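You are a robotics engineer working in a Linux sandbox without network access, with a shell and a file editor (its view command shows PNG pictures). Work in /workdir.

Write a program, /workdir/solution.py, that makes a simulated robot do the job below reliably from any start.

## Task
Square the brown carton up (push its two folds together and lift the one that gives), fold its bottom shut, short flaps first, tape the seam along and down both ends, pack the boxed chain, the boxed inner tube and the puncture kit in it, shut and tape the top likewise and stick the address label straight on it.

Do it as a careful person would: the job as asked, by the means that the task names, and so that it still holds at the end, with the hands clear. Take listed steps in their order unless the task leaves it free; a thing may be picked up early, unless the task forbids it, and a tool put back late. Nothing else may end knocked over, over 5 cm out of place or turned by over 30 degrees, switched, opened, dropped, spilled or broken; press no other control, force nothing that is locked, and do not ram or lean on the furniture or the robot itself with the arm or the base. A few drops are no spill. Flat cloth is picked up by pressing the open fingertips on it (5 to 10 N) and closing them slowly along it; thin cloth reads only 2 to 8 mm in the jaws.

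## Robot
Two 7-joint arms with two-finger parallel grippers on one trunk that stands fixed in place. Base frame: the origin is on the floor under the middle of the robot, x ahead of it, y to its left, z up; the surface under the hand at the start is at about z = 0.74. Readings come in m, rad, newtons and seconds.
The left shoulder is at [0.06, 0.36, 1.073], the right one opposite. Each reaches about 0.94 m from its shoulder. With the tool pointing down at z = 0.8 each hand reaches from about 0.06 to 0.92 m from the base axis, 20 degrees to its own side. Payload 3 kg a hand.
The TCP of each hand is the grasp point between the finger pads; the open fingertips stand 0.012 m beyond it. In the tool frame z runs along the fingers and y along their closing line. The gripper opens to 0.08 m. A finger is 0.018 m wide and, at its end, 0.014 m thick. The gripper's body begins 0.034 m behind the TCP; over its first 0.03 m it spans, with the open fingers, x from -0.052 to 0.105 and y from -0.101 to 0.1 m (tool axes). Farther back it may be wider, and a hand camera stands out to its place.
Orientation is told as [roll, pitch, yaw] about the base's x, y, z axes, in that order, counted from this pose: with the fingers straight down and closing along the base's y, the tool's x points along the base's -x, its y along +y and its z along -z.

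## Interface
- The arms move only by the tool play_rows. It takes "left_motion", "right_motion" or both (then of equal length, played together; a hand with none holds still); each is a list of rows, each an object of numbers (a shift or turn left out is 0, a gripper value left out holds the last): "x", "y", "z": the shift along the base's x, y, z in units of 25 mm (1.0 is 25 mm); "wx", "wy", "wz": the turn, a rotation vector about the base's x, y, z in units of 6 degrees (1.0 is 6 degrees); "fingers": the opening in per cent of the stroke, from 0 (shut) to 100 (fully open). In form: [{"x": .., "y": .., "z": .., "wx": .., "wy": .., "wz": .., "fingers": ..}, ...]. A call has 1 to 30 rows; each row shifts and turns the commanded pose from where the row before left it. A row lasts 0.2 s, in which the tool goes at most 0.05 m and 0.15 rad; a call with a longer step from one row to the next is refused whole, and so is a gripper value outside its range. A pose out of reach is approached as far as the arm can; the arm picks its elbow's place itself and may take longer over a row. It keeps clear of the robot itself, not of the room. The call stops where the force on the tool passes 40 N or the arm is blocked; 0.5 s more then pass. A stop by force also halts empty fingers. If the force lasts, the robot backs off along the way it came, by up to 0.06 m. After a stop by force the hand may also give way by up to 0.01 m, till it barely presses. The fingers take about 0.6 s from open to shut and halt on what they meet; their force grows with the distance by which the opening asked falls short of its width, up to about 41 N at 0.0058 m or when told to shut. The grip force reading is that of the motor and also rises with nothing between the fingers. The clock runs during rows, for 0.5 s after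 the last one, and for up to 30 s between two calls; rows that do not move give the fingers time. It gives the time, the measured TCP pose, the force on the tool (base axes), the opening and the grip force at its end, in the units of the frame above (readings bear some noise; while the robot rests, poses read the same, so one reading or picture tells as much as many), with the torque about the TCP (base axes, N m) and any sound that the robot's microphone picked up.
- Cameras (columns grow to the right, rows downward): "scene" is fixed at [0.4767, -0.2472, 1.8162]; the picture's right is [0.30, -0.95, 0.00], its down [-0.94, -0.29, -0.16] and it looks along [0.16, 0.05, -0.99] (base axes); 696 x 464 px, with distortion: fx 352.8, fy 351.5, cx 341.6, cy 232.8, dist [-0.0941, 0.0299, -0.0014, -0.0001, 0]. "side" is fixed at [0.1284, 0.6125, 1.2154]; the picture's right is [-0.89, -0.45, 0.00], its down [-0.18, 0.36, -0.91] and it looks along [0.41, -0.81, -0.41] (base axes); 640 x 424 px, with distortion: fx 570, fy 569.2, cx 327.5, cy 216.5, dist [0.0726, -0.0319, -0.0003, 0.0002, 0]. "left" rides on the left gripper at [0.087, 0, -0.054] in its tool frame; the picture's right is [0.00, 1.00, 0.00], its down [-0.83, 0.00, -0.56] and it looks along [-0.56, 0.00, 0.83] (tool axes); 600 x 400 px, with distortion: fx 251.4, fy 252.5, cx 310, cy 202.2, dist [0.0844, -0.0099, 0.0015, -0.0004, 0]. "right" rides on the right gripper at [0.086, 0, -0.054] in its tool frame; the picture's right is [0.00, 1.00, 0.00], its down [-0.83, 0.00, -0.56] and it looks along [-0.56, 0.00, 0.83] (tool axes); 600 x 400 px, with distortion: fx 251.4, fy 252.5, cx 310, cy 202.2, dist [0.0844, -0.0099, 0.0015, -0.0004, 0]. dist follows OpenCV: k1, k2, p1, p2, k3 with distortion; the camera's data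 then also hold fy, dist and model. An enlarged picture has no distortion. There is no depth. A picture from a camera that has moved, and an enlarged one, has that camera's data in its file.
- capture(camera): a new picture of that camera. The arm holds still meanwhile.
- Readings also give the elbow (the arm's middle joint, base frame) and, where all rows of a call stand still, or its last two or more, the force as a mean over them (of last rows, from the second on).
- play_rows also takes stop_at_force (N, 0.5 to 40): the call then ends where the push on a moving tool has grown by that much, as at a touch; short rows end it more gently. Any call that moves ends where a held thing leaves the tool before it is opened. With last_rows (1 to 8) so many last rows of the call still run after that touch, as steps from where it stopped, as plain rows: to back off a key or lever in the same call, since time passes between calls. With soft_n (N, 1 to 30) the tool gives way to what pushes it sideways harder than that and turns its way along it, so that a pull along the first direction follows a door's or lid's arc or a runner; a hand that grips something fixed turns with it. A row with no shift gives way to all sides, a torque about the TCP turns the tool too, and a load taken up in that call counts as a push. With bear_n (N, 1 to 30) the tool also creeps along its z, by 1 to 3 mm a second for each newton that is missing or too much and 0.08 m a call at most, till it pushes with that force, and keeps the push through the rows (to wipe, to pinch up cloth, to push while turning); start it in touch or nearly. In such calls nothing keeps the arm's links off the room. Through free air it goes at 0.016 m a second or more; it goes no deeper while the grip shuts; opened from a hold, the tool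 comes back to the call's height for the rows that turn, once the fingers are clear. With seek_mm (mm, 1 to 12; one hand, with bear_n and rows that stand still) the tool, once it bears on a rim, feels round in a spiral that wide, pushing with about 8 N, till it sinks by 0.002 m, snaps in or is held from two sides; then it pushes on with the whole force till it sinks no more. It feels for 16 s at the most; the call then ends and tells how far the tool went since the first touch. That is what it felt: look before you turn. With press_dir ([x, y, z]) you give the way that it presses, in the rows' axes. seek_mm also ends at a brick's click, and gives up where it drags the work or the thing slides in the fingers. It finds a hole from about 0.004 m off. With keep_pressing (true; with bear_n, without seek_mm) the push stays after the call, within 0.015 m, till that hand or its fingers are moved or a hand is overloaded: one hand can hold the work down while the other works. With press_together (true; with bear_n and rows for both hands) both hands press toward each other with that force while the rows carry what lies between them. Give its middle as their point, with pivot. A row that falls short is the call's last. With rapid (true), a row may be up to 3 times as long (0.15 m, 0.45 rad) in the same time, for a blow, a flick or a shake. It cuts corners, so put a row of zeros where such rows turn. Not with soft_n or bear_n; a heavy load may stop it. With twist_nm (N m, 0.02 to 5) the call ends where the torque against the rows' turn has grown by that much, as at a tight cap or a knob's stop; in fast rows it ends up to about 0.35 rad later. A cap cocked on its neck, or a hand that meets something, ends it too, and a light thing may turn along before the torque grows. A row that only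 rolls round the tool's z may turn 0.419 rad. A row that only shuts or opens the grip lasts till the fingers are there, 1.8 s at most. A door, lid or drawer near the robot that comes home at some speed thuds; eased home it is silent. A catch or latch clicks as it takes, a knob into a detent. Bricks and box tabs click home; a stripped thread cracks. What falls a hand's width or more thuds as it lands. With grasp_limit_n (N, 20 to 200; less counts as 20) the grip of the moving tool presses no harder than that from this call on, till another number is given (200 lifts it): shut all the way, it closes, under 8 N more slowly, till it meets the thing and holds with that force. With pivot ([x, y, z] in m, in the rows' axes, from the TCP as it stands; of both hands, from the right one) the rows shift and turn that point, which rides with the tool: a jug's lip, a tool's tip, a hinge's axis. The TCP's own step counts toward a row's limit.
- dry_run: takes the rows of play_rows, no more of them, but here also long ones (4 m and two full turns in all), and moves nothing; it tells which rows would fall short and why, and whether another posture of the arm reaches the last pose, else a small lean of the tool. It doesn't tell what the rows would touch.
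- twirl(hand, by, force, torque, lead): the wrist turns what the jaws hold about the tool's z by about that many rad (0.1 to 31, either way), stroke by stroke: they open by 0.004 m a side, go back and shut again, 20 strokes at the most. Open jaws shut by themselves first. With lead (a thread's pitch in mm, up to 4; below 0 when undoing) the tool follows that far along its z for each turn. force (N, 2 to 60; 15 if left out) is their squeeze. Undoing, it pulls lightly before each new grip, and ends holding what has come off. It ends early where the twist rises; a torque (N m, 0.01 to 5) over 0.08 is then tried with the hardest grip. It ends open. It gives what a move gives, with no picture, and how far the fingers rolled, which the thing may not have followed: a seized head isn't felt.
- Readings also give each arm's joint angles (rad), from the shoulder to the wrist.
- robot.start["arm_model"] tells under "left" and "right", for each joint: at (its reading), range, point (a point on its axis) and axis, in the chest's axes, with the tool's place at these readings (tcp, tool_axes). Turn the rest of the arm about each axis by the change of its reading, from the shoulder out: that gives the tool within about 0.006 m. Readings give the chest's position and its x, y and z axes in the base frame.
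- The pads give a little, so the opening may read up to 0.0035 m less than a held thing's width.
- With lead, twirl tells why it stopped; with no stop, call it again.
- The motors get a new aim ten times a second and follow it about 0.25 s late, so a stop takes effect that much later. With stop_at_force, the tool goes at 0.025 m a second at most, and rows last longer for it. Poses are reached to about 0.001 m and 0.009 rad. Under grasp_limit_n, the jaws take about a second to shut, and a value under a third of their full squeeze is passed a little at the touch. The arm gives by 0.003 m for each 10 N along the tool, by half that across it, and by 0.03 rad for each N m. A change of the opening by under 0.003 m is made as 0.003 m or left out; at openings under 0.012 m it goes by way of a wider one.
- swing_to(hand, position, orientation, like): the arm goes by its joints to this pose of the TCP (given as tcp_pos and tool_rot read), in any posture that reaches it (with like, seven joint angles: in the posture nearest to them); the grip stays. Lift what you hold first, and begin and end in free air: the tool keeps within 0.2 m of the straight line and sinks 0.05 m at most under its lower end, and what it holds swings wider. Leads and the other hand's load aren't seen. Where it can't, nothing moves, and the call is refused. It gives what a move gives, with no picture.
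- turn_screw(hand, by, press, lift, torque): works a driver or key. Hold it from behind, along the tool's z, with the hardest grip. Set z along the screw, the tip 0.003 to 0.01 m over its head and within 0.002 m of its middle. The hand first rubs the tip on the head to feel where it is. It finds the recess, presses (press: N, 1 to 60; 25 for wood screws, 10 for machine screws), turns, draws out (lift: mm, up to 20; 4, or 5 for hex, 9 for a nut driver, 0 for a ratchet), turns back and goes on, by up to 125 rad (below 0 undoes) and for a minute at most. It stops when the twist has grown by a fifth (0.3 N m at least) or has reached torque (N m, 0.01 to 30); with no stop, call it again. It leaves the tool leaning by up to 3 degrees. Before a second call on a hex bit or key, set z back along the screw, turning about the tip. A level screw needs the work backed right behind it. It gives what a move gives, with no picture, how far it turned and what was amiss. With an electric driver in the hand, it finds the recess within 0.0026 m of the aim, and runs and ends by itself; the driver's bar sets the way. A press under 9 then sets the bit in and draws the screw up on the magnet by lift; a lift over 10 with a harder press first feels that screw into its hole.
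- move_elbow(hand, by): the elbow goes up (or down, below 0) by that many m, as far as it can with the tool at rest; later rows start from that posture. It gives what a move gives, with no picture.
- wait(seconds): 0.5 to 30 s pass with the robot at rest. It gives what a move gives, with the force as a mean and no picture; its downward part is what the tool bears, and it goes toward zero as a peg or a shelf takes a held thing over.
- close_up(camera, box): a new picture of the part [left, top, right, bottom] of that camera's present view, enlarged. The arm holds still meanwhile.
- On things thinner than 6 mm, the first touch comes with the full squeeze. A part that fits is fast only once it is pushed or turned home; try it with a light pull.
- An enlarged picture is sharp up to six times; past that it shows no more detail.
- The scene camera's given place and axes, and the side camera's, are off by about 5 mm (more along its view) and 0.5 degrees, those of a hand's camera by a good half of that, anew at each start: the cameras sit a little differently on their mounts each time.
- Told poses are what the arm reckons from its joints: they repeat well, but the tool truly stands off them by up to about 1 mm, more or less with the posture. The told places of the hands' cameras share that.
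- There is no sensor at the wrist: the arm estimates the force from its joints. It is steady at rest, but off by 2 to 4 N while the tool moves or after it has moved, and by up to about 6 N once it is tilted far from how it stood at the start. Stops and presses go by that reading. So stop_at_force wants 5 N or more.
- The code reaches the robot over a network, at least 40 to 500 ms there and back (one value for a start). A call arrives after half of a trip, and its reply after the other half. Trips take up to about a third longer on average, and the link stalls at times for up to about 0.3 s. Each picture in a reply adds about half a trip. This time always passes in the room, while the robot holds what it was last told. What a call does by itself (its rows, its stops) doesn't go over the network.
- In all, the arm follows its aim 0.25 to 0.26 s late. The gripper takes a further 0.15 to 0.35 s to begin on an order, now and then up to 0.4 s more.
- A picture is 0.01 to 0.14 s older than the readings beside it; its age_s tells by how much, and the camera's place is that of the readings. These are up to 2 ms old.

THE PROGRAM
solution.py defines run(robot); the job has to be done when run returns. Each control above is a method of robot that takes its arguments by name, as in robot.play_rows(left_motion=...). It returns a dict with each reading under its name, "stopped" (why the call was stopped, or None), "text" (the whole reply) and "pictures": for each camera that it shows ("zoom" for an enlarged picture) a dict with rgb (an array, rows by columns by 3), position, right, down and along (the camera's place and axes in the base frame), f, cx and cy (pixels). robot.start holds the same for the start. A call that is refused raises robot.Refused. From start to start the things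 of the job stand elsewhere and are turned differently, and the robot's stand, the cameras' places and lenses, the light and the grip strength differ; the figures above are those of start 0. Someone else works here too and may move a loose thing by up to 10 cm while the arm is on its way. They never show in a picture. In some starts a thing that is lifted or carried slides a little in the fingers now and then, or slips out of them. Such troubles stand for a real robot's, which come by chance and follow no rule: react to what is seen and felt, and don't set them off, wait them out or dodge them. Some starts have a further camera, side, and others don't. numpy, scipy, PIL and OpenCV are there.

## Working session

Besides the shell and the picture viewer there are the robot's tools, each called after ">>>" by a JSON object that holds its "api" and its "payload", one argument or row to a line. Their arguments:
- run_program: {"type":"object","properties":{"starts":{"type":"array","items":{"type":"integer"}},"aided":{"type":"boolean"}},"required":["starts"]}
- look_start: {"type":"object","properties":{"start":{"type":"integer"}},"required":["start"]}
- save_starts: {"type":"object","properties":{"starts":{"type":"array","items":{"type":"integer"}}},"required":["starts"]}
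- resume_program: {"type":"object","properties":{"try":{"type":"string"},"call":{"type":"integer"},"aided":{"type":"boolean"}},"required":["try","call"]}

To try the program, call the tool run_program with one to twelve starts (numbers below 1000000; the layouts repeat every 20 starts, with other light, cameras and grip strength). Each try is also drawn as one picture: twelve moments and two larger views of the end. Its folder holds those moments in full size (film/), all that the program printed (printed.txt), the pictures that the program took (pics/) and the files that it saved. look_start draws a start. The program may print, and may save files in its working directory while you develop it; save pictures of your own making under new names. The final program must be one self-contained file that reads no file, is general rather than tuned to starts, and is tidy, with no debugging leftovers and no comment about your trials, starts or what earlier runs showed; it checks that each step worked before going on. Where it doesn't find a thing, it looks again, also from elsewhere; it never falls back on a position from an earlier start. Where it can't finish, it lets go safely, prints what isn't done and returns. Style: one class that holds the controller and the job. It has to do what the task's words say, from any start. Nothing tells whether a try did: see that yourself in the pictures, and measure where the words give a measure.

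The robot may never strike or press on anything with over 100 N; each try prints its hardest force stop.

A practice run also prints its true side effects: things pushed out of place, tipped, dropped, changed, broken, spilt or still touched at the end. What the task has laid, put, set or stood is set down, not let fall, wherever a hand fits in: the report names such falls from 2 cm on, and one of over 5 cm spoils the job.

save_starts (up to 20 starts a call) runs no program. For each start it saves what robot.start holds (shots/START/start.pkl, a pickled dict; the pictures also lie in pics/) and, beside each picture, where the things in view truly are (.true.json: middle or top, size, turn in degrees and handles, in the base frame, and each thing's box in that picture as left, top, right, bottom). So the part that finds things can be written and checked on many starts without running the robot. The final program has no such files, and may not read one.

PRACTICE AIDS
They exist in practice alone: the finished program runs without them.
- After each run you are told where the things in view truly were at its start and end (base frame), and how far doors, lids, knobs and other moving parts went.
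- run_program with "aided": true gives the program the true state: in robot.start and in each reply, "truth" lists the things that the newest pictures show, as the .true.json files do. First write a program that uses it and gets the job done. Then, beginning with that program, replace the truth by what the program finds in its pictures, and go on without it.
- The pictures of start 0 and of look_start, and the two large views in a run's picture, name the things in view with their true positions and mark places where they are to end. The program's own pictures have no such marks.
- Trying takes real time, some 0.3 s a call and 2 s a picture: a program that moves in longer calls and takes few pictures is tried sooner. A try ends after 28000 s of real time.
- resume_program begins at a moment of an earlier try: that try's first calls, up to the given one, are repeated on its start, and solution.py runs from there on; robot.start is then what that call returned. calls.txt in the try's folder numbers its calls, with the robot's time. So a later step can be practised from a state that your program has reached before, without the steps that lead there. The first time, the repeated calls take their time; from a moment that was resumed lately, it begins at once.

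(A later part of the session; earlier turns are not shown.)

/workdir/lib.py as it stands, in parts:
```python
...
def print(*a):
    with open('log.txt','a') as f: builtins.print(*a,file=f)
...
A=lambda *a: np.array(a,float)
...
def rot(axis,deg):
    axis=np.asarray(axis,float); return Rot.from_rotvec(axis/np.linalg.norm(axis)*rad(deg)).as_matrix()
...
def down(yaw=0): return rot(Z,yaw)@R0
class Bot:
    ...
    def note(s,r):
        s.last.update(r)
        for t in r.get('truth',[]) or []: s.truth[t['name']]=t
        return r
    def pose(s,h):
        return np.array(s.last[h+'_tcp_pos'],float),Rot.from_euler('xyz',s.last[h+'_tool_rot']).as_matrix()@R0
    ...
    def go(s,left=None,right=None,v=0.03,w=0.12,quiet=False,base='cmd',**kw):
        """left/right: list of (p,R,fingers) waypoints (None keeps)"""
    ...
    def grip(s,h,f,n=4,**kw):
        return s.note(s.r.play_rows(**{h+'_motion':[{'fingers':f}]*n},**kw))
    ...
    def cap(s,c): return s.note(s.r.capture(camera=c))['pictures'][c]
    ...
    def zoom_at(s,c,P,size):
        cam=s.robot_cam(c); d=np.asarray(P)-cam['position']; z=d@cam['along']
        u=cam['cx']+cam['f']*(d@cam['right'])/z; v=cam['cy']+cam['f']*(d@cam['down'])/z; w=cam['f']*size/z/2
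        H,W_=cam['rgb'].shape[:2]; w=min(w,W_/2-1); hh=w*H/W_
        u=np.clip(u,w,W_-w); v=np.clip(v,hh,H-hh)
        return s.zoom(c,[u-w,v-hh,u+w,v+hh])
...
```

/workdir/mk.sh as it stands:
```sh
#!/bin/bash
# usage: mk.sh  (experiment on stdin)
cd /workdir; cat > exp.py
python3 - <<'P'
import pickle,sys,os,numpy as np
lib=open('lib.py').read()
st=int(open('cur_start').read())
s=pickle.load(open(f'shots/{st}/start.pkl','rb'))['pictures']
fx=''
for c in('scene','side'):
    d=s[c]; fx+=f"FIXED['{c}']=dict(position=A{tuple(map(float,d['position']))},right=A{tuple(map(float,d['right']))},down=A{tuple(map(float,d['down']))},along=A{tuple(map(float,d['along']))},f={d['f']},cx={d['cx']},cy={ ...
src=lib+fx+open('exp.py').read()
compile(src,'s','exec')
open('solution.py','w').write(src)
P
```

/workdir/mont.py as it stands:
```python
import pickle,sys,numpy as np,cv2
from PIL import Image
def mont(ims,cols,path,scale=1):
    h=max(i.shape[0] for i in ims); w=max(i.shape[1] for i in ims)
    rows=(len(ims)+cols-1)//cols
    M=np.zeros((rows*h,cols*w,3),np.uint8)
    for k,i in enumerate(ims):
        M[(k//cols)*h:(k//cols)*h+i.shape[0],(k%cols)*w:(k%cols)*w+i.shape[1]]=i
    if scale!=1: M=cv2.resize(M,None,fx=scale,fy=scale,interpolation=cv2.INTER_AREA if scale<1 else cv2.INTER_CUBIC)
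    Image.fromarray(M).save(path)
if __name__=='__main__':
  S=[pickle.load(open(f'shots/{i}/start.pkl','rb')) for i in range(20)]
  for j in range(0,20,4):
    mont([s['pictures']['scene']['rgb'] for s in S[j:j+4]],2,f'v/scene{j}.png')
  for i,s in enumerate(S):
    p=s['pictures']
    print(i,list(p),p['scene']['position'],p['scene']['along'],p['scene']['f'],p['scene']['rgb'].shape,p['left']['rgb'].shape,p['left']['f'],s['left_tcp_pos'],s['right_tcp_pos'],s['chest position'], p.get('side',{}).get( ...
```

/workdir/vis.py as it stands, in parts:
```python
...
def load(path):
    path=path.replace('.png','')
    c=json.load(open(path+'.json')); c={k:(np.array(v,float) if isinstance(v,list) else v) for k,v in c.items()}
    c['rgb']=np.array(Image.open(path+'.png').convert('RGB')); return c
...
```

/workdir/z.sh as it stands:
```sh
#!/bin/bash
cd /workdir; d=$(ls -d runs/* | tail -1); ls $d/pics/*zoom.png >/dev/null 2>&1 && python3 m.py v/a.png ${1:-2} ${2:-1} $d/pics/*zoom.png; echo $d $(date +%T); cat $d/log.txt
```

```bash
cd /workdir && cat vis.py && cat m.py && ls runs && cat shots/14/*scene.true.json 2>/dev/null | head -c 3000; ls shots/14 shots/14/pics
```

```text
import json,numpy as np,cv2
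from PIL import Image
def load(path):
    path=path.replace('.png','')
    c=json.load(open(path+'.json')); c={k:(np.array(v,float) if isinstance(v,list) else v) for k,v in c.items()}
    c['rgb']=np.array(Image.open(path+'.png').convert('RGB')); return c
def Kd(c): return np.array([[c['f'],0,c['cx']],[0,c.get('fy',c['f']),c['cy']],[0,0,1.]]),np.array(c.get('dist',np.zeros(5)),float)
def ray(c,u,v):
    K,D=Kd(c); x,y=cv2.undistortPoints(np.array([[[u,v]]],float),K,D)[0,0]
    d=c['right']*x+c['down']*y+c['along']; return d/np.linalg.norm(d)
def onz(c,u,v,z):
    d=ray(c,u,v); return c['position']+d*(z-c['position'][2])/d[2]
def tri(obs):
    M=np.zeros((3,3));b=np.zeros(3)
    for c,u,v in obs:
        d=ray(c,u,v); P=np.eye(3)-np.outer(d,d); M+=P;b+=P@c['position']
    return np.linalg.solve(M,b)
def proj(c,P):
    P=np.asarray(P,float); d=P.reshape(-1,3)-c['position']; z=d@c['along']; x=d@c['right']/z;y=d@c['down']/z
    K,D=Kd(c); r=x*x+y*y; k=1+D[0]*r+D[1]*r*r+D[4]*r**3
    xx=x*k+2*D[2]*x*y+D[3]*(r+2*x*x); yy=y*k+D[2]*(r+2*y*y)+2*D[3]*x*y
    return np.stack([xx*K[0,0]+K[0,2],yy*K[1,1]+K[1,2]],-1).reshape(P.shape[:-1]+(2,))
def ortho(c,x0,x1,y0,y1,z,res):
    xs=np.arange(x1,x0,-res); ys=np.arange(y1,y0,-res)
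    P=np.stack(np.broadcast_arrays(xs[:,None],ys[None,:],z),-1); uv=proj(c,P).astype(np.float32)
    return cv2.remap(c['rgb'],uv[...,0],uv[...,1],cv2.INTER_LINEAR)
import sys,numpy as np
from PIL import Image
from mont import mont
# usage: m.py out cols scale files...
out,cols,scale=sys.argv[1],int(sys.argv[2]),float(sys.argv[3])
mont([np.array(Image.open(f).convert('RGB')) for f in sys.argv[4:]],cols,out,scale)
002_start0
003_start9
004_start9
005_start9
006_start9
007_start14
008_start14
009_start14
010_start14
011_start14
012_start14
013_start14
014_start14
015_start14
016_start14
shots/14:
pics
start.pkl

shots/14/pics:
000_left.json
000_left.png
000_left.true.json
000_right.json
000_right.png
000_right.true.json
000_scene.json
000_scene.png
000_scene.true.json
000_side.json
000_side.png
000_side.true.json
```

View /workdir/start0/pics/000_scene.png

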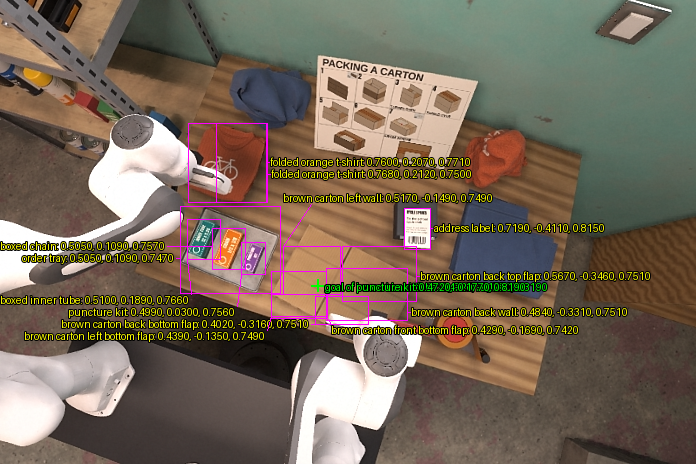

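```bash
cd /workdir; python3 -c "
import json
for t in json.load(open('shots/14/pics/000_scene.true.json')): print(t)
" | cut -c1-420; cat runs/016_start14/calls.txt | cut -c1-120; ls runs/016_start14 runs/016_start14/film
```

```text
time_s
things
1 3.4 s play_rows
2 3.7 s capture
3 7.6 s play_rows
4 9.8 s play_rows
5 10.9 s play_rows
6 14.5 s play_rows
7 15.9 s play_rows
8 19.8 s play_rows
9 21.9 s play_rows
10 23.1 s play_rows
11 25.7 s play_rows
12 27.3 s play_rows
13 28.6 s play_rows
14 30.0 s play_rows
15 31.2 s play_rows
16 33.8 s play_rows
17 35.2 s play_rows
18 36.4 s play_rows
19 38.2 s play_rows
20 44.0 s play_rows
21 45.9 s play_rows
22 46.1 s close_up
23 49.7 s play_rows
24 52.1 s play_rows
25 54.5 s play_rows
26 54.8 s close_up
27 65.7 s wait
runs/016_start14:
calls.txt
film
film.png
log.txt
pics
printed.txt
solution.py

runs/016_start14/film:
00_23s.png
01_29s.png
02_29s.png
03_34s.png
04_44s.png
05_44s.png
06_50s.png
07_50s.png
08_55s.png
09_66s.png
10_66s.png
11_66s.png
```

```bash
cd /workdir && python3 -c "
import json
for t in json.load(open('shots/14/pics/000_scene.true.json'))['things']: print(json.dumps(t))
" | cut -c1-400; cat runs/016_start14/log.txt | cut -c1-200; cat runs/016_start14/printed.txt | tail -20 | cut -c1-300
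```

```text
{"name": "brown carton", "centre": [0.569, -0.099, 0.742], "size": [0.22, 0.091, 0.004], "yaw": -86.0, "tilt": 0, "foot_top_z": [0.74, 0.744]}
{"name": "boxed chain", "centre": [0.553, 0.209, 0.757], "size": [0.115, 0.052, 0.026], "yaw": 4.0, "tilt": 0, "foot_top_z": [0.744, 0.77], "box": [242, 274, 271, 326]}
{"name": "brown carton inside", "top": [0.53, -0.102, 0.819], "size": [0.208, 0.138], "yaw": -86.0}
{"name": "boxed inner tube", "centre": [0.547, 0.289, 0.766], "size": [0.11, 0.045, 0.045], "yaw": 4.0, "tilt": 0, "foot_top_z": [0.744, 0.789], "box": [218, 311, 237, 333]}
{"name": "puncture kit", "centre": [0.56, 0.129, 0.756], "size": [0.085, 0.04, 0.024], "yaw": 4.0, "tilt": 0, "foot_top_z": [0.744, 0.768], "box": [276, 272, 299, 312]}
{"name": "address label", "centre": [0.744, -0.305, 0.815], "size": [0.076, 0.114, 0.0], "yaw": -98.0, "tilt": 0, "foot_top_z": [0.814, 0.816], "box": [433, 165, 464, 199]}
{"name": "brown carton back wall", "centre": [0.579, -0.249, 0.751], "moves": "turns", "axis": [-1.0, -0.06, 0.0], "pivot": [0.586, -0.359, 0.748], "now": 178.0, "shut_open": [90.0, 0.0], "box": [390, 241, 455, 289]}
{"name": "brown carton back top flap", "centre": [0.663, -0.244, 0.751], "handles": [[0.692, -0.242, 0.751]], "moves": "turns", "axis": [-0.06, 1.0, 0.0], "pivot": [0.624, -0.246, 0.751], "now": 0.0, "shut_open": [90.0, 0.0], "box": [384, 217, 447, 252]}
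{"name": "brown carton right wall", "centre": [0.581, -0.284, 0.744], "moves": "turns", "axis": [-1.0, -0.06, 0.0], "pivot": [0.576, -0.209, 0.743], "now": 2.0, "shut_open": [90.0, 0.0]}
{"name": "brown carton right top flap", "centre": [0.661, -0.279, 0.744], "handles": [[0.691, -0.277, 0.744]], "moves": "turns", "axis": [0.06, -1.0, 0.03], "pivot": [0.623, -0.281, 0.744], "now": 0.0, "shut_open": [90.0, 0.0]}
{"name": "brown carton back bottom flap", "centre": [0.495, -0.254, 0.751], "handles": [[0.468, -0.292, 0.751]], "moves": "turns", "axis": [0.06, -1.0, 0.0], "pivot": [0.533, -0.252, 0.751], "now": 0.0, "shut_open": [90.0, 0.0], "box": [401, 274, 491, 318]}
{"name": "order tray", "centre": [0.553, 0.209, 0.747], "size": [0.26, 0.19, 0.014], "yaw": -86.0, "tilt": 0, "foot_top_z": [0.74, 0.754], "box": [208, 252, 315, 351]}
{"name": "brown carton right bottom flap", "centre": [0.501, -0.289, 0.744], "handles": [[0.47, -0.267, 0.743]], "moves": "turns", "axis": [-0.06, 1.0, -0.03], "pivot": [0.539, -0.287, 0.744], "now": -0.0, "shut_open": [90.0, 0.0]}
{"name": "label feeder", "centre": [0.769, -0.309, 0.777], "size": [0.12, 0.118, 0.075], "yaw": -98.0, "tilt": 0, "foot_top_z": [0.74, 0.815], "box": [419, 156, 471, 207]}
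{"name": "brown carton front top flap", "centre": [0.653, -0.094, 0.742], "handles": [[0.683, -0.092, 0.742]], "moves": "turns", "axis": [0.06, -1.0, 0.0], "pivot": [0.615, -0.096, 0.742], "now": 0.0, "shut_open": [90.0, 0.0], "box": [327, 225, 391, 261]}
{"name": "brown carton left wall", "centre": [0.567, -0.064, 0.749], "moves": "turns", "axis": [-1.0, -0.06, 0.0], "pivot": [0.572, -0.139, 0.749], "now": 2.0, "shut_open": [90.0, 0.0], "box": [332, 254, 400, 301]}
 C@[0.508, -0.063, 0.742] y-85.0 t0 bB0 bT0 bW178 fT0 lB0 lT0 lW2 rB-0 rT0 rW2
t31 l p[0.4979 0.0452 0.755 ] err[ 0.3  0.1 -0.1] 0.1d F[-1.0, 1.6, -0.4] gap0.0479 q[ 0.44  0.58  0.17  2.27  0.09  0.22 -1.  ]
STOP stopped in row 9 (right hand): the force on the tool changed by as much as 
t34 r p[ 0.5314 -0.3404  0.7601] err[  1.1 -11.8  -0. ] 0.3d F[-0.8, -1.3, -0.1] gap0.0479 q[-0.27  0.47  0.26  2.44  0.06  0.26 -1.75]
 C@[0.508, -0.072, 0.742] y-85.0 t0 bB0 bT0 bW178 fB0 lB0 lT0 lW2 rB-0 rT0 rW2
span 0.3683604705397185
t35 l p[0.4978 0.0553 0.7545] err[ 0.2  7.7 -0.2] 0.3d F[-2.9, 14.6, 2.0] gap0.0479 q[ 0.42  0.57  0.17  2.28  0.09  0.22 -1.01]
t35 r p[ 0.5319 -0.3316  0.7706] err[ 1.7 -5.9  0.9] 0.3d F[1.0, -13.6, -0.6] gap0.0479 q[-0.26  0.44  0.28  2.45  0.07  0.27 -1.74]
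6 [-2.9, 14.6, 2.0] [1.0, -13.6, -0.6] C@[0.509, -0.064, 0.742] y-85.0 t0 bB0 bT0 bW174 fB0 lB0 lT0 lW6 rB-0 rT0 rW6
t36 l p[0.4978 0.0549 0.7544] err[ 0.2  7.3 -0.3] 0.3d F[-2.4, 13.8, 1.8] gap0.0479 q[ 0.42  0.57  0.17  2.28  0.09  0.22 -1.01]
t36 r p[ 0.5314 -0.3306  0.7807] err[ 1.1 -4.3  0.9] 0.3d F[0.5, -8.9, 0.5] gap0.0479 q[-0.27  0.41  0.29  2.46  0.08  0.3  -1.74]
10 [-2.4, 13.8, 1.8] [0.5, -8.9, 0.5] C@[0.509, -0.065, 0.742] y-85.0 t0 bB0 bT0 bW170 fB0 lB0 lT0 lW10 rB-0 rT0 rW10
t38 l p[0.4986 0.049  0.7542] err[ 0.6  6.4 -0.5] 0.2d F[-2.2, 12.6, 1.1] gap0.0479 q[ 0.43  0.58  0.17  2.27  0.09  0.22 -1.  ]
25 [-2.2, 12.6, 1.1] [0.9, -8.2, 0.9] C@[0.509, -0.07, 0.751] y-85.0 t5 bT0 bW167 fB0 fT0 lB0 lT0 lW13 rB-0 rT0 rW13
125 [-2.3, 1.3, -1.3] [-1.2, -0.7, 1.4] C@[0.515, -0.141, 0.816] y-85.0 t42 bB0 bT0 bW54 fB0 lB0 lT0 lW126 rB-0 rT-0 rW126
STOP stopped in row 5 (left hand): the force on the tool passed its limit at 50 
t46 l p[ 0.5111 -0.0543  0.9205] err[ 2.6 23.2 -4.6] 2.6d F[-2.3, 3.9, 1.2] gap0.0479 q[-0.44  0.72  1.19  2.29  0.59  0.04 -1.61]
t46 r p[ 0.5253 -0.2361  0.9033] err[  4.7 -20.8   0.1] 2.5d F[-3.2, -1.3, -0.6] gap0.0479 q[-0.24  0.09  0.46  2.47  0.32  0.59 -1.7 ]
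150 [-2.3, 3.9, 1.2] [-3.2, -1.3, -0.6] C@[0.517, -0.135, 0.831] y-86.0 t53 bB0 bT0 bW45 fB0 lB0 lT0 lW135 rB-0 rT-0 rW135
110 [-2.0, 1.6, -1.4] [-1.8, -0.4, 0.6] C@[0.515, -0.144, 0.791] y-85.0 t27 bB0 bT0 bW68 fB0 lB0 lT0 lW112 rB-0 rT-0 rW112
90 [-2.9, 0.1, 0.1] [-1.8, -0.4, 4.1] C@[0.514, -0.135, 0.742] y-85.0 t0 bB0 bT0 bW96 fB0 lB0 lT0 lW84 rB-0 rT-0 rW84
rel C@[0.514, -0.135, 0.742] y-85.0 t0 bB0 bT0 bW99 fT0 lB0 lT0 lW81 rB-0 rT-0 rW81
10s C@[0.514, -0.135, 0.742] y-85.0 t0 bB0 bT0 bW99 fT0 lB0 lT0 lW81 rB-0 rT-0 rW81
```

View /workdir/runs/016_start14/film/11_66s.png

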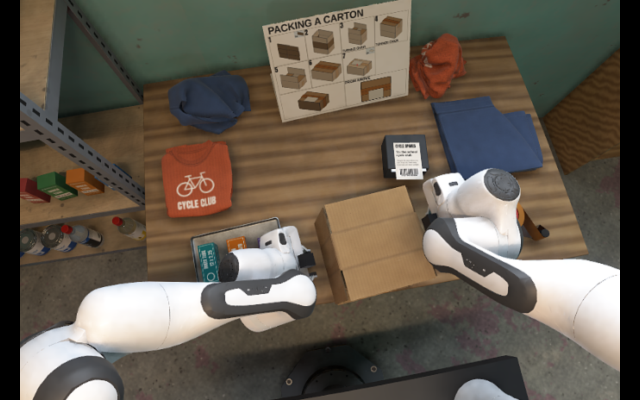

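```bash
cd /workdir && ./mk.sh <<'E'
def run(robot):
    b=Bot(robot)
    b.go(right=(A(.5,-.55,1.0),down(90)),left=(A(.5,.3,1.0),down(-90)),v=.04)
    b.cap('right'); b.cap('scene'); g=b.truth['red tape gun']; print(g)
    yaw=g['yaw']; u=rot(Z,yaw)@X; v=np.cross(Z,u); o=A(*g['centre'][:2],.74)
    G=np.column_stack([u,v,Z])
    P=o+G@A(-.04,-.0178,.027); R=down(yaw+180)   # camera toward roller
    print('toolx',R@X)
    b.go(right=(P+Z*.1,R,60))
    b.go(right=(P,R,60),v=.015)
    b.zoom_at('side',o,.45)
    r=b.grip('right',0,5); print(r['right_finger_gap'],r['right_gripper_force'])
    b.go(right=(P+Z*.22,R),v=.02); r=b.note(robot.wait(seconds=1)); print(r['right_force'],r['right_torque'],r['right_finger_gap'])
    b.cap('right'); print(b.truth['red tape gun'])
    Rg=G.T@R; pg=G.T@(P-o)-A(.1418,-.0481,.029)
    def hand(c,psi):
        Gw=rot(Y,psi)@np.column_stack([-Z,X,-Y]); return c+Gw@pg,Gw@Rg
    p,R=hand(A(.66,-.12,.83),-20)
    print(robot.dry_run(right_motion=[{'x':0}])['text'][:200])
    b.go(right=[(A(.55,-.35,1.1),Slerp([0,1],Rot.from_matrix([b.cmd['right'][1],R]))(.5).as_matrix()),(p,R)])
    b.cap('right'); print(b.truth['red tape gun']); b.zoom_at('side',A(.66,-.12,.86),.45)
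E
```

```text
(no output)
```

>>> {"api": "run_program", "payload": {
  "starts": [14],
  "aided": true
}}

```text
start 14: the program ran to its end; ended at 22 s after 14 calls; force stops 0; side effects: parcel gun is still touched; picture: runs/017_start14/film.png
truly, at the start (base frame, m): brown carton middle [0.569, -0.099, 0.742], turned -86.0 degrees; boxed chain middle [0.553, 0.209, 0.757], turned 4.0 degrees; brown carton inside top [0.53, -0.102, 0.819], turned -86.0 degrees; boxed inner tube middle [0.547, 0.289, 0.766], turned 4.0 degrees; puncture kit middle [0.56, 0.129, 0.756], turned 4.0 degrees; address label middle [0.744, -0.305, 0.815], turned -98.0 degrees; brown carton back wall middle [0.579, -0.249, 0.751], turned to 178.0 degrees (shut 90.0, open 0.0); brown carton back top flap middle [0.663, -0.244, 0.751], turned to 0.0 degrees (shut 90.0, open 0.0); brown carton right wall middle [0.581, -0.284, 0.744], turned to 2.0 degrees (shut 90.0, open 0.0); brown carton right top flap middle [0.661, -0.279, 0.744], turned to 0.0 degrees (shut 90.0, open 0.0); brown carton back bottom flap middle [0.495, -0.254, 0.751], turned to 0.0 degrees (shut 90.0, open 0.0); order tray middle [0.553, 0.209, 0.747], turned -86.0 degrees; brown carton right bottom flap middle [0.501, -0.289, 0.744], turned to -0.0 degrees (shut 90.0, open 0.0); label feeder middle [0.769, -0.309, 0.777], turned -98.0 degrees; brown carton front top flap middle [0.653, -0.094, 0.742], turned to 0.0 degrees (shut 90.0, open 0.0); brown carton left wall middle [0.567, -0.064, 0.749], turned to 2.0 degrees (shut 90.0, open 0.0)
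truly, at the end (base frame, m): brown carton middle [0.569, -0.099, 0.742], turned -86.0 degrees; boxed chain middle [0.553, 0.209, 0.757], turned 4.0 degrees; brown carton inside top [0.53, -0.102, 0.818], turned -86.0 degrees; boxed inner tube middle [0.547, 0.289, 0.766], turned 4.0 degrees; puncture kit middle [0.56, 0.129, 0.756], turned 4.0 degrees; address label middle [0.744, -0.305, 0.815], turned -98.0 degrees; red tape gun middle [0.657, -0.12, 0.978], turned 1.0 degrees; brown carton left top flap middle [0.647, -0.059, 0.748], turned to 0.0 degrees (shut 90.0, open 0.0); brown carton front top flap middle [0.653, -0.094, 0.742], turned to 0.0 degrees (shut 90.0, open 0.0); brown carton left wall middle [0.567, -0.064, 0.748], turned to 2.0 degrees (shut 90.0, open 0.0); order tray middle [0.553, 0.209, 0.747], turned -86.0 degrees; brown carton back top flap middle [0.663, -0.243, 0.751], turned to 0.0 degrees (shut 90.0, open 0.0); brown carton back wall middle [0.579, -0.249, 0.751], turned to 178.0 degrees (shut 90.0, open 0.0); brown carton left bottom flap middle [0.487, -0.069, 0.748], turned to 0.0 degrees (shut 90.0, open 0.0); brown carton front bottom flap middle [0.486, -0.105, 0.742], turned to 0.0 degrees (shut 90.0, open 0.0); brown carton right top flap middle [0.661, -0.279, 0.744], turned to 0.0 degrees (shut 90.0, open 0.0)
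truly, parts that move: brown carton back wall turns from 90 (shut) to 0 (open) degrees: 178 at the start, 178 to 178 on the way, 178 at the end; brown carton back top flap turns from 90 (shut) to 0 (open) degrees: 0 at the start, 0 to 0 on the way, 0 at the end; brown carton right wall turns from 90 (shut) to 0 (open) degrees: 2 at the start, 2 to 2 on the way, 2 at the end; brown carton right top flap turns from 90 (shut) to 0 (open) degrees: 0 at the start, 0 to 0 on the way, 0 at the end; brown carton back bottom flap turns from 90 (shut) to 0 (open) degrees: 0 at the start, 0 to 0 on the way, 0 at the end; brown carton right bottom flap turns from 90 (shut) to 0 (open) degrees: -0 at the start, -0 to -0 on the way, -0 at the end; brown carton front top flap turns from 90 (shut) to 0 (open) degrees: 0 at the start, 0 to 0 on the way, 0 at the end; brown carton left wall turns from 90 (shut) to 0 (open) degrees: 2 at the start, 2 to 2 on the way, 2 at the end
```

```bash
cd /workdir && ./z.sh 2 1
```

```text
runs/017_start14 06:39:51
t4 l p[0.4998 0.2998 0.9989] err[-0.2 -0.2 -1.1] 0.1d F[-0.4, 2.0, -0.9] gap0.0799 q[ 0.12 -0.21  0.02  2.51  0.    0.84 -1.44]
t4 r p[ 0.5002 -0.5493  0.9995] err[ 0.2  0.7 -0.5] 0.0d F[-2.0, 0.4, 0.9] gap0.0799 q[-0.14 -0.12 -0.27  2.4  -0.04  0.86 -1.95]
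{'name': 'red tape gun', 'centre': [0.543, -0.515, 0.769], 'size': [0.307, 0.125, 0.058], 'yaw': -98.0, 'tilt': 0, 'foot_top_z': [0.74, 0.798], 'handles': [[0.539, -0.42, 0.769]]}
toolx [-0.1391731  -0.99026807  0.        ]
t6 r p[ 0.5317 -0.4728  0.8663] err[ 0.8  0.1 -0.7] 0.2d F[-1.0, 1.2, 1.7] gap0.0479 q[-0.05  0.19 -0.18  2.45  0.06  0.51 -1.71]
t9 r p[ 0.5314 -0.4721  0.7662] err[ 0.5  0.8 -0.8] 0.3d F[-1.1, -0.7, 0.6] gap0.0479 q[-0.11  0.46 -0.1   2.41  0.15  0.28 -1.77]
0.022 41.8
t14 r p[ 0.5307 -0.4722  0.9864] err[-0.2  0.7 -0.6] 0.5d F[-1.1, -0.2, -5.4] gap0.022 q[-0.07 -0.08 -0.16  2.39 -0.01  0.83 -1.66]
[-0.7, -0.1, -4.4] [0.23, 0.15, 0.03] 0.022
{'name': 'red tape gun', 'centre': [0.543, -0.515, 0.988], 'size': [0.307, 0.125, 0.058], 'yaw': -98.0, 'tilt': 0, 'foot_top_z': [0.958, 1.019], 'handles': [[0.538, -0.42, 0.989]]}
every row is in reach
t21 r p[ 0.6275 -0.1179  1.01  ] err[ 1.2  0.1 -1.2] 0.4d F[-2.8, -2.3, -4.1] gap0.022 q[ 0.17  0.43 -0.11  2.03  1.65  1.56 -2.81]
{'name': 'red tape gun', 'centre': [0.658, -0.12, 0.977], 'size': [0.307, 0.125, 0.058], 'yaw': 0.0, 'tilt': 90, 'foot_top_z': [0.812, 1.143], 'handles': [[0.61, -0.12, 1.06]]}
```

View /workdir/v/a.png

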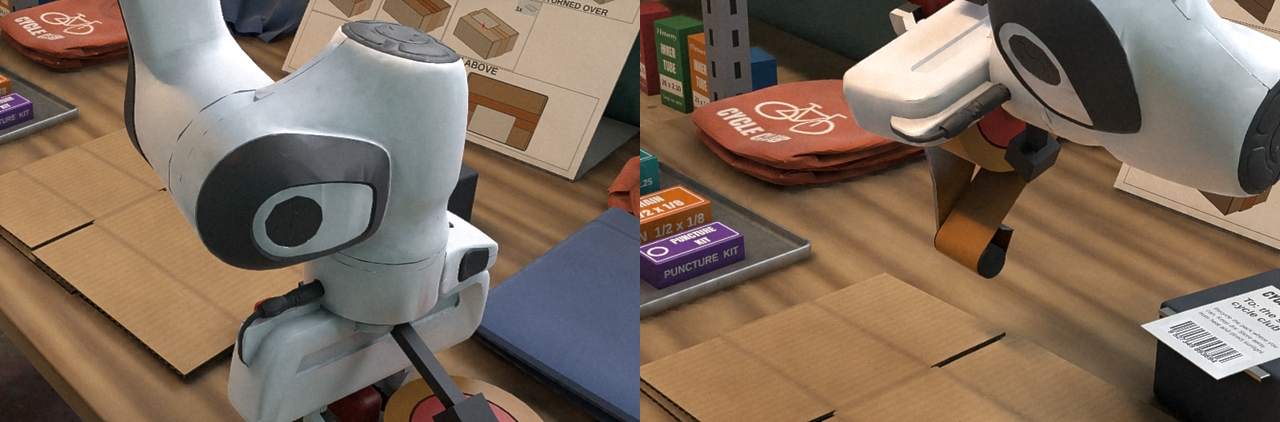

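```bash
cd /workdir && python3 -c "
import pickle,numpy as np
s=pickle.load(open('shots/14/start.pkl','rb'))
for h in('left','right'):
  m=s['arm_model'][h]
  print(m if h=='right' else '')
"
./mk.sh <<'E'
def run(robot):
    b=Bot(robot)
    p,R=b.pose('right'); c0=A(.66,-.12,.83); G0=rot(Y,-20)@np.column_stack([-Z,X,-Y]); pg=G0.T@(p-c0); Rg=G0.T@R
    def hand(c,psi):
        Gw=rot(Y,psi)@np.column_stack([-Z,X,-Y]); return c+Gw@pg,Gw@Rg
    def st(tag):
        r=b.note(robot.wait(seconds=.5)); g=b.truth['red tape gun']; print(tag,r['right_force'],r['right_torque'],g['centre'],g['handles'],r['right_finger_gap'],[t['name'] for t in r['truth'] if 'carton' not in t['name']], r['text'][-150:] if 'sound' in r['text'] or 'heard' in r['text'] else '')
    Rl=rot(X,-25)@down(-90)
    b.go(left=(A(.57,-.01,.80),Rl,60),right=hand(A(.67,-.1,.785),-20))
    b.go(left=(A(.57,-.01,.75),Rl),stop_at_force=8,v=.005); b.go(left=(b.pose('left')[0]-Z*.004,))
    st('air')
    b.go(right=hand(A(.67,-.1,.755),-20),v=.003,stop_at_force=5); st('touch')
    z=b.pose('right')[0][2]-hand(A(0,0,0),-20)[0][2]; print('z',z)
    b.go(right=hand(A(.67,-.1,z-.002),-20)); st('press'); b.zoom_at('side',A(.64,-.1,.78),.25)
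    b.go(right=hand(A(.64,-.1,z-.002),-20),v=.005); st('3cm'); b.zoom_at('side',A(.64,-.1,.78),.25)
    b.go(right=hand(A(.54,-.1,z-.002),-20),v=.01); st('13cm'); b.zoom_at('side',A(.6,-.1,.78),.3)
    b.cap('right')
    b.zoom_at('scene',A(.6,-.1,.78),.4)
E
```

```text
{'at': [0.10978, 0.08587, 0.08622, 2.1684, -0.01012, 0.88698, 0.20124], 'range': [[-2.86234, 2.86234], [-1.72788, 1.72788], [-2.86234, 2.86234], [0.10472, 3.03687], [-2.86234, 2.86234], [-0.57596, 3.12414], [-3.64774, 2.07694]], 'point': [[0.06, -0.36, 0.0], [0.06, -0.36, 0.0], [0.087, -0.357, 0.3148], [0.1676, -0.341, 0.3078], [0.5105, -0.2716, 0.1293], [0.5105, -0.2716, 0.1293], [0.5968, -0.254, 0.0224]], 'axis': [[0.0, 0.0, 1.0], [-0.1096, 0.994, 0.0], [0.0853, 0.0094, 0.9963], [-0.1945, 0.9809, 0.0074], [0.7598, 0.1555, -0.6313], [-0.2009, 0.9796, -0.0005], [0.0007, -0.0004, -1.0]], 'slides': [False, False, False, False, False, False, False], 'tcp': [0.5969, -0.254, -0.0776], 'tool_axes': [[-1.0, -0.0009, -0.0007], [-0.0009, 1.0, -0.0004], [0.0007, -0.0004, -1.0]]}
```

>>> {"api": "resume_program", "payload": {
  "try": "017_start14",
  "call": 14,
  "aided": true
}}

```text
start 14: the program ran to its end; ended at 46 s after 17 calls; force stops 0; side effects: parcel left is still touched; parcel left top is still touched; parcel gun is still touched; picture: runs/018_start14/film.png
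truly, at the start (base frame, m): brown carton middle [0.569, -0.099, 0.742], turned -86.0 degrees; boxed chain middle [0.553, 0.209, 0.757], turned 4.0 degrees; brown carton inside top [0.53, -0.102, 0.819], turned -86.0 degrees; boxed inner tube middle [0.547, 0.289, 0.766], turned 4.0 degrees; puncture kit middle [0.56, 0.129, 0.756], turned 4.0 degrees; address label middle [0.744, -0.305, 0.815], turned -98.0 degrees; brown carton back wall middle [0.579, -0.249, 0.751], turned to 178.0 degrees (shut 90.0, open 0.0); brown carton back top flap middle [0.663, -0.244, 0.751], turned to 0.0 degrees (shut 90.0, open 0.0); brown carton right wall middle [0.581, -0.284, 0.744], turned to 2.0 degrees (shut 90.0, open 0.0); brown carton right top flap middle [0.661, -0.279, 0.744], turned to 0.0 degrees (shut 90.0, open 0.0); brown carton back bottom flap middle [0.495, -0.254, 0.751], turned to 0.0 degrees (shut 90.0, open 0.0); order tray middle [0.553, 0.209, 0.747], turned -86.0 degrees; brown carton right bottom flap middle [0.501, -0.289, 0.744], turned to -0.0 degrees (shut 90.0, open 0.0); label feeder middle [0.769, -0.309, 0.777], turned -98.0 degrees; brown carton front top flap middle [0.653, -0.094, 0.742], turned to 0.0 degrees (shut 90.0, open 0.0); brown carton left wall middle [0.567, -0.064, 0.749], turned to 2.0 degrees (shut 90.0, open 0.0)
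truly, at the end (base frame, m): brown carton middle [0.569, -0.099, 0.742], turned -86.0 degrees; boxed chain middle [0.553, 0.209, 0.757], turned 4.0 degrees; brown carton inside top [0.53, -0.102, 0.818], turned -86.0 degrees; boxed inner tube middle [0.547, 0.289, 0.766], turned 4.0 degrees; puncture kit middle [0.56, 0.129, 0.756], turned 4.0 degrees; address label middle [0.744, -0.305, 0.815], turned -98.0 degrees; brown carton left wall middle [0.567, -0.064, 0.748], turned to 2.0 degrees (shut 90.0, open 0.0); red tape gun middle [0.538, -0.101, 0.914], turned 0.0 degrees; brown carton left top flap middle [0.647, -0.059, 0.748], turned to 0.3 degrees (shut 90.0, open 0.0); brown carton left bottom flap middle [0.487, -0.069, 0.748], turned to 0.0 degrees (shut 90.0, open 0.0); brown carton front top flap middle [0.653, -0.094, 0.742], turned to 0.0 degrees (shut 90.0, open 0.0); brown carton front bottom flap middle [0.486, -0.105, 0.742], turned to 0.0 degrees (shut 90.0, open 0.0); order tray middle [0.553, 0.209, 0.747], turned -86.0 degrees; brown carton back wall middle [0.579, -0.249, 0.751], turned to 178.0 degrees (shut 90.0, open 0.0); brown carton back bottom flap middle [0.495, -0.254, 0.751], turned to 0.0 degrees (shut 90.0, open 0.0); brown carton back top flap middle [0.663, -0.244, 0.751], turned to 0.0 degrees (shut 90.0, open 0.0)
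truly, parts that move: brown carton back wall turns from 90 (shut) to 0 (open) degrees: 178 at the start, 178 to 178 on the way, 178 at the end; brown carton back top flap turns from 90 (shut) to 0 (open) degrees: 0 at the start, 0 to 0 on the way, 0 at the end; brown carton right wall turns from 90 (shut) to 0 (open) degrees: 2 at the start, 2 to 2 on the way, 2 at the end; brown carton right top flap turns from 90 (shut) to 0 (open) degrees: 0 at the start, 0 to 0 on the way, 0 at the end; brown carton back bottom flap turns from 90 (shut) to 0 (open) degrees: 0 at the start, 0 to 0 on the way, 0 at the end; brown carton right bottom flap turns from 90 (shut) to 0 (open) degrees: -0 at the start, -0 to -0 on the way, -0 at the end; brown carton front top flap turns from 90 (shut) to 0 (open) degrees: 0 at the start, 0 to 0.1 on the way, 0 at the end; brown carton left wall turns from 90 (shut) to 0 (open) degrees: 2 at the start, 2 to 2 on the way, 2 at the end
```

```bash
cd /workdir && ./z.sh 2 1
```

```text
runs/018_start14 06:41:57
t25 l p[ 0.5706 -0.0101  0.8006] err[ 0.6 -0.1  0.6] 0.2d F[-1.4, 0.9, 0.5] gap0.0479 q[ 0.27  0.65  0.34  2.02  0.56  0.32 -1.55]
t25 r p[ 0.6371 -0.0976  0.9643] err[ 0.2  0.1 -0.2] 0.1d F[-2.2, -3.9, -2.4] gap0.022 q[ 0.18  0.56 -0.08  1.96  1.69  1.54 -2.87]
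STOP stopped in row 10 (left hand): the force on the tool changed by as much as 
t28 l p[ 0.571  -0.0094  0.7627] err[ 1.   0.6 12.7] 0.2d F[-2.1, 1.5, 0.1] gap0.0479 q[ 0.26  0.74  0.36  1.99  0.55  0.26 -1.58]
t29 l p[ 0.5709 -0.0094  0.7624] err[-0.1  0.   3.7] 0.2d F[-2.4, 1.8, 7.0] gap0.0479 q[ 0.26  0.74  0.36  1.99  0.55  0.26 -1.59]
air [-3.5, -4.2, -2.2] [-0.39, 0.6, -0.69] [0.667, -0.101, 0.933] [[0.619, -0.102, 1.015]] 0.022 ['boxed chain', 'boxed inner tube', 'puncture kit', 'address label', 'red tape gun', 'order tray'] 
STOP stopped in row 9 (right hand): the force on the tool changed by as much as 
t33 r p[ 0.6372 -0.0976  0.9455] err[ 0.3  0.1 11. ] 0.1d F[-2.4, -1.5, -1.9] gap0.022 q[ 0.18  0.6  -0.08  1.95  1.69  1.55 -2.89]
touch [-2.9, -1.3, 0.7] [-0.18, 0.54, -0.68] [0.668, -0.101, 0.914] [[0.619, -0.101, 0.996]] 0.022 ['boxed chain', 'boxed inner tube', 'puncture kit', 'address label', 'red tape gun', 'order tray'] 
z 0.7659
t35 r p[ 0.6371 -0.0974  0.9451] err[0.2 0.3 1.7] 0.3d F[-3.0, -1.4, 3.9] gap0.022 q[ 0.18  0.6  -0.08  1.95  1.69  1.54 -2.89]
press [-3.3, -1.4, 4.0] [-0.18, 0.49, -0.69] [0.668, -0.101, 0.914] [[0.619, -0.101, 0.995]] 0.022 ['boxed chain', 'boxed inner tube', 'puncture kit', 'address label', 'red tape gun', 'order tray'] 
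t39 r p[ 0.6066 -0.0978  0.9446] err[-0.3 -0.1  1.2] 0.9d F[0.0, -3.4, 3.8] gap0.022 q[ 0.18  0.53 -0.07  2.06  1.69  1.54 -2.95]
3cm [0.0, -3.6, 4.0] [-0.16, 0.24, -0.36] [0.638, -0.101, 0.914] [[0.588, -0.101, 0.995]] 0.022 ['boxed chain', 'boxed inner tube', 'puncture kit', 'address label', 'red tape gun', 'order tray'] 
t44 r p[ 0.5071 -0.0976  0.9445] err[0.2 0.1 1.1] 1.0d F[0.5, -2.3, 5.9] gap0.022 q[ 0.18  0.34 -0.05  2.38  1.7   1.53 -3.09]
13cm [0.1, -2.3, 6.1] [-0.36, 0.06, -0.35] [0.538, -0.101, 0.914] [[0.489, -0.101, 0.995]] 0.022 ['boxed chain', 'boxed inner tube', 'puncture kit', 'address label', 'red tape gun', 'order tray'] 
```

View /workdir/v/a.png

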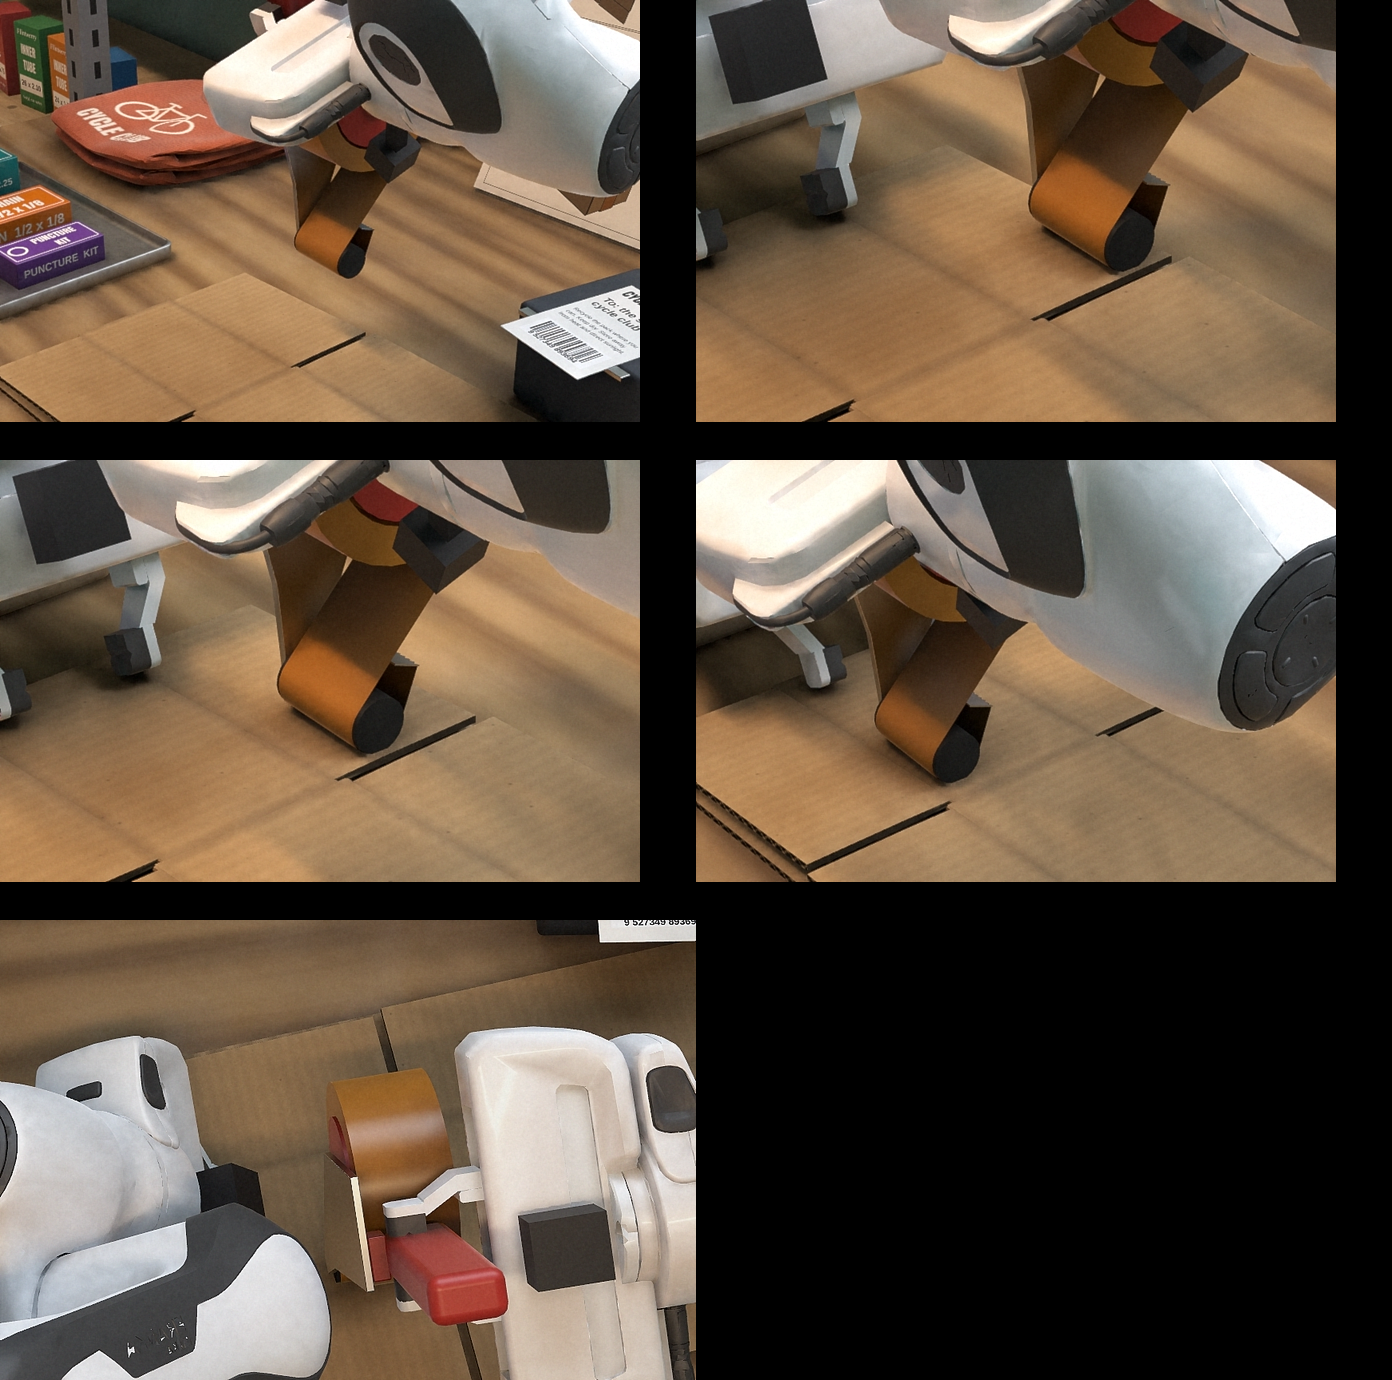

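```bash
cd /workdir && ls runs/018_start14/pics | grep png; cat runs/018_start14/printed.txt | tail -5 | cut -c1-300; python3 m.py v/a.png 1 1.5 runs/018_start14/pics/*right.png
```

```text
018_zoom.png
029_zoom.png
033_zoom.png
036_zoom.png
037_right.png
039_zoom.png
```

View /workdir/v/a.png

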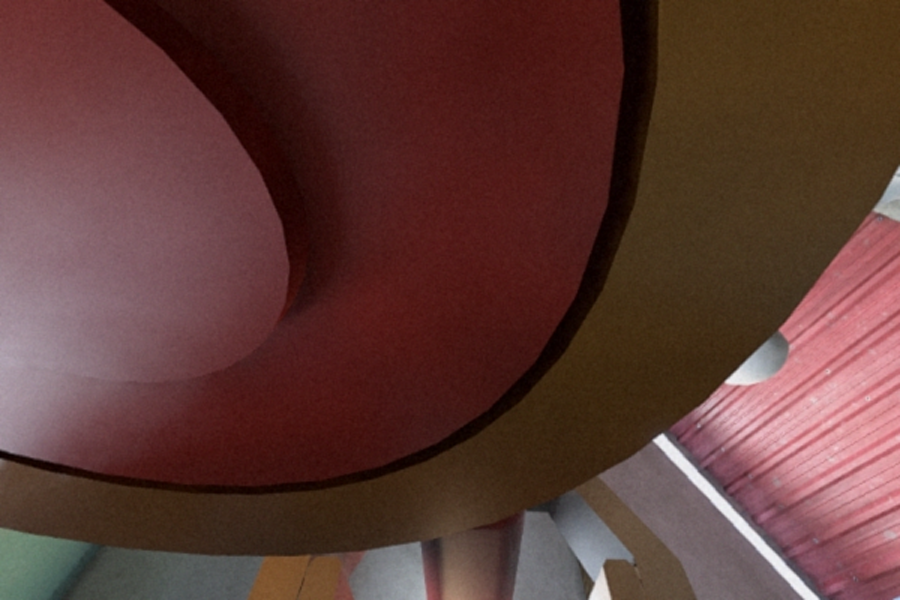

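```bash
cd /workdir && ./mk.sh <<'E'
def run(robot):
    b=Bot(robot)
    p,R=b.pose('right'); c0=A(.54,-.1,.765); G0=rot(Y,-20)@np.column_stack([-Z,X,-Y]); pg=G0.T@(p-c0); Rg=G0.T@R
    def hand(c,psi,roll=-2):
        Gw=rot(X,roll)@rot(Y,psi)@np.column_stack([-Z,X,-Y]); return c+Gw@pg,Gw@Rg
    def st(tag):
        r=b.note(robot.wait(seconds=.5)); g=b.truth['red tape gun']; print(tag,r['right_force'],r['right_torque'],g['centre'],g['handles'],r['right_finger_gap'],[t for t in r['truth'] if 'tape' in t['name'] and 'gun' not in t['name']], r['text'][-150:] if 'sound' in r['text'] or 'heard' in r['text'] else '')
    b.go(right=hand(A(.54,-.1,.785),-20),base='meas',quiet=True)
    for psi,dz in((-20,.008),(10,.005),(30,.004),(-50,.004)):
        b.go(right=hand(A(.67,-.1,.785),psi),quiet=True)
        b.go(right=hand(A(.67,-.1,.75),psi),v=.004,stop_at_force=6,quiet=True)
        z=b.pose('right')[0][2]-hand(A(0,0,0),psi)[0][2]; print('psi',psi,'z',z)
        b.go(right=hand(A(.67,-.1,z-dz),psi),quiet=True); st('press')
        b.go(right=hand(A(.62,-.1,z-dz),psi),v=.005); st('5cm'); b.zoom_at('side',A(.64,-.1,.77),.2)
        b.go(right=hand(A(.62,-.1,.785),psi),v=.005,quiet=True); st('up')
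E
```

```text
(no output)
```

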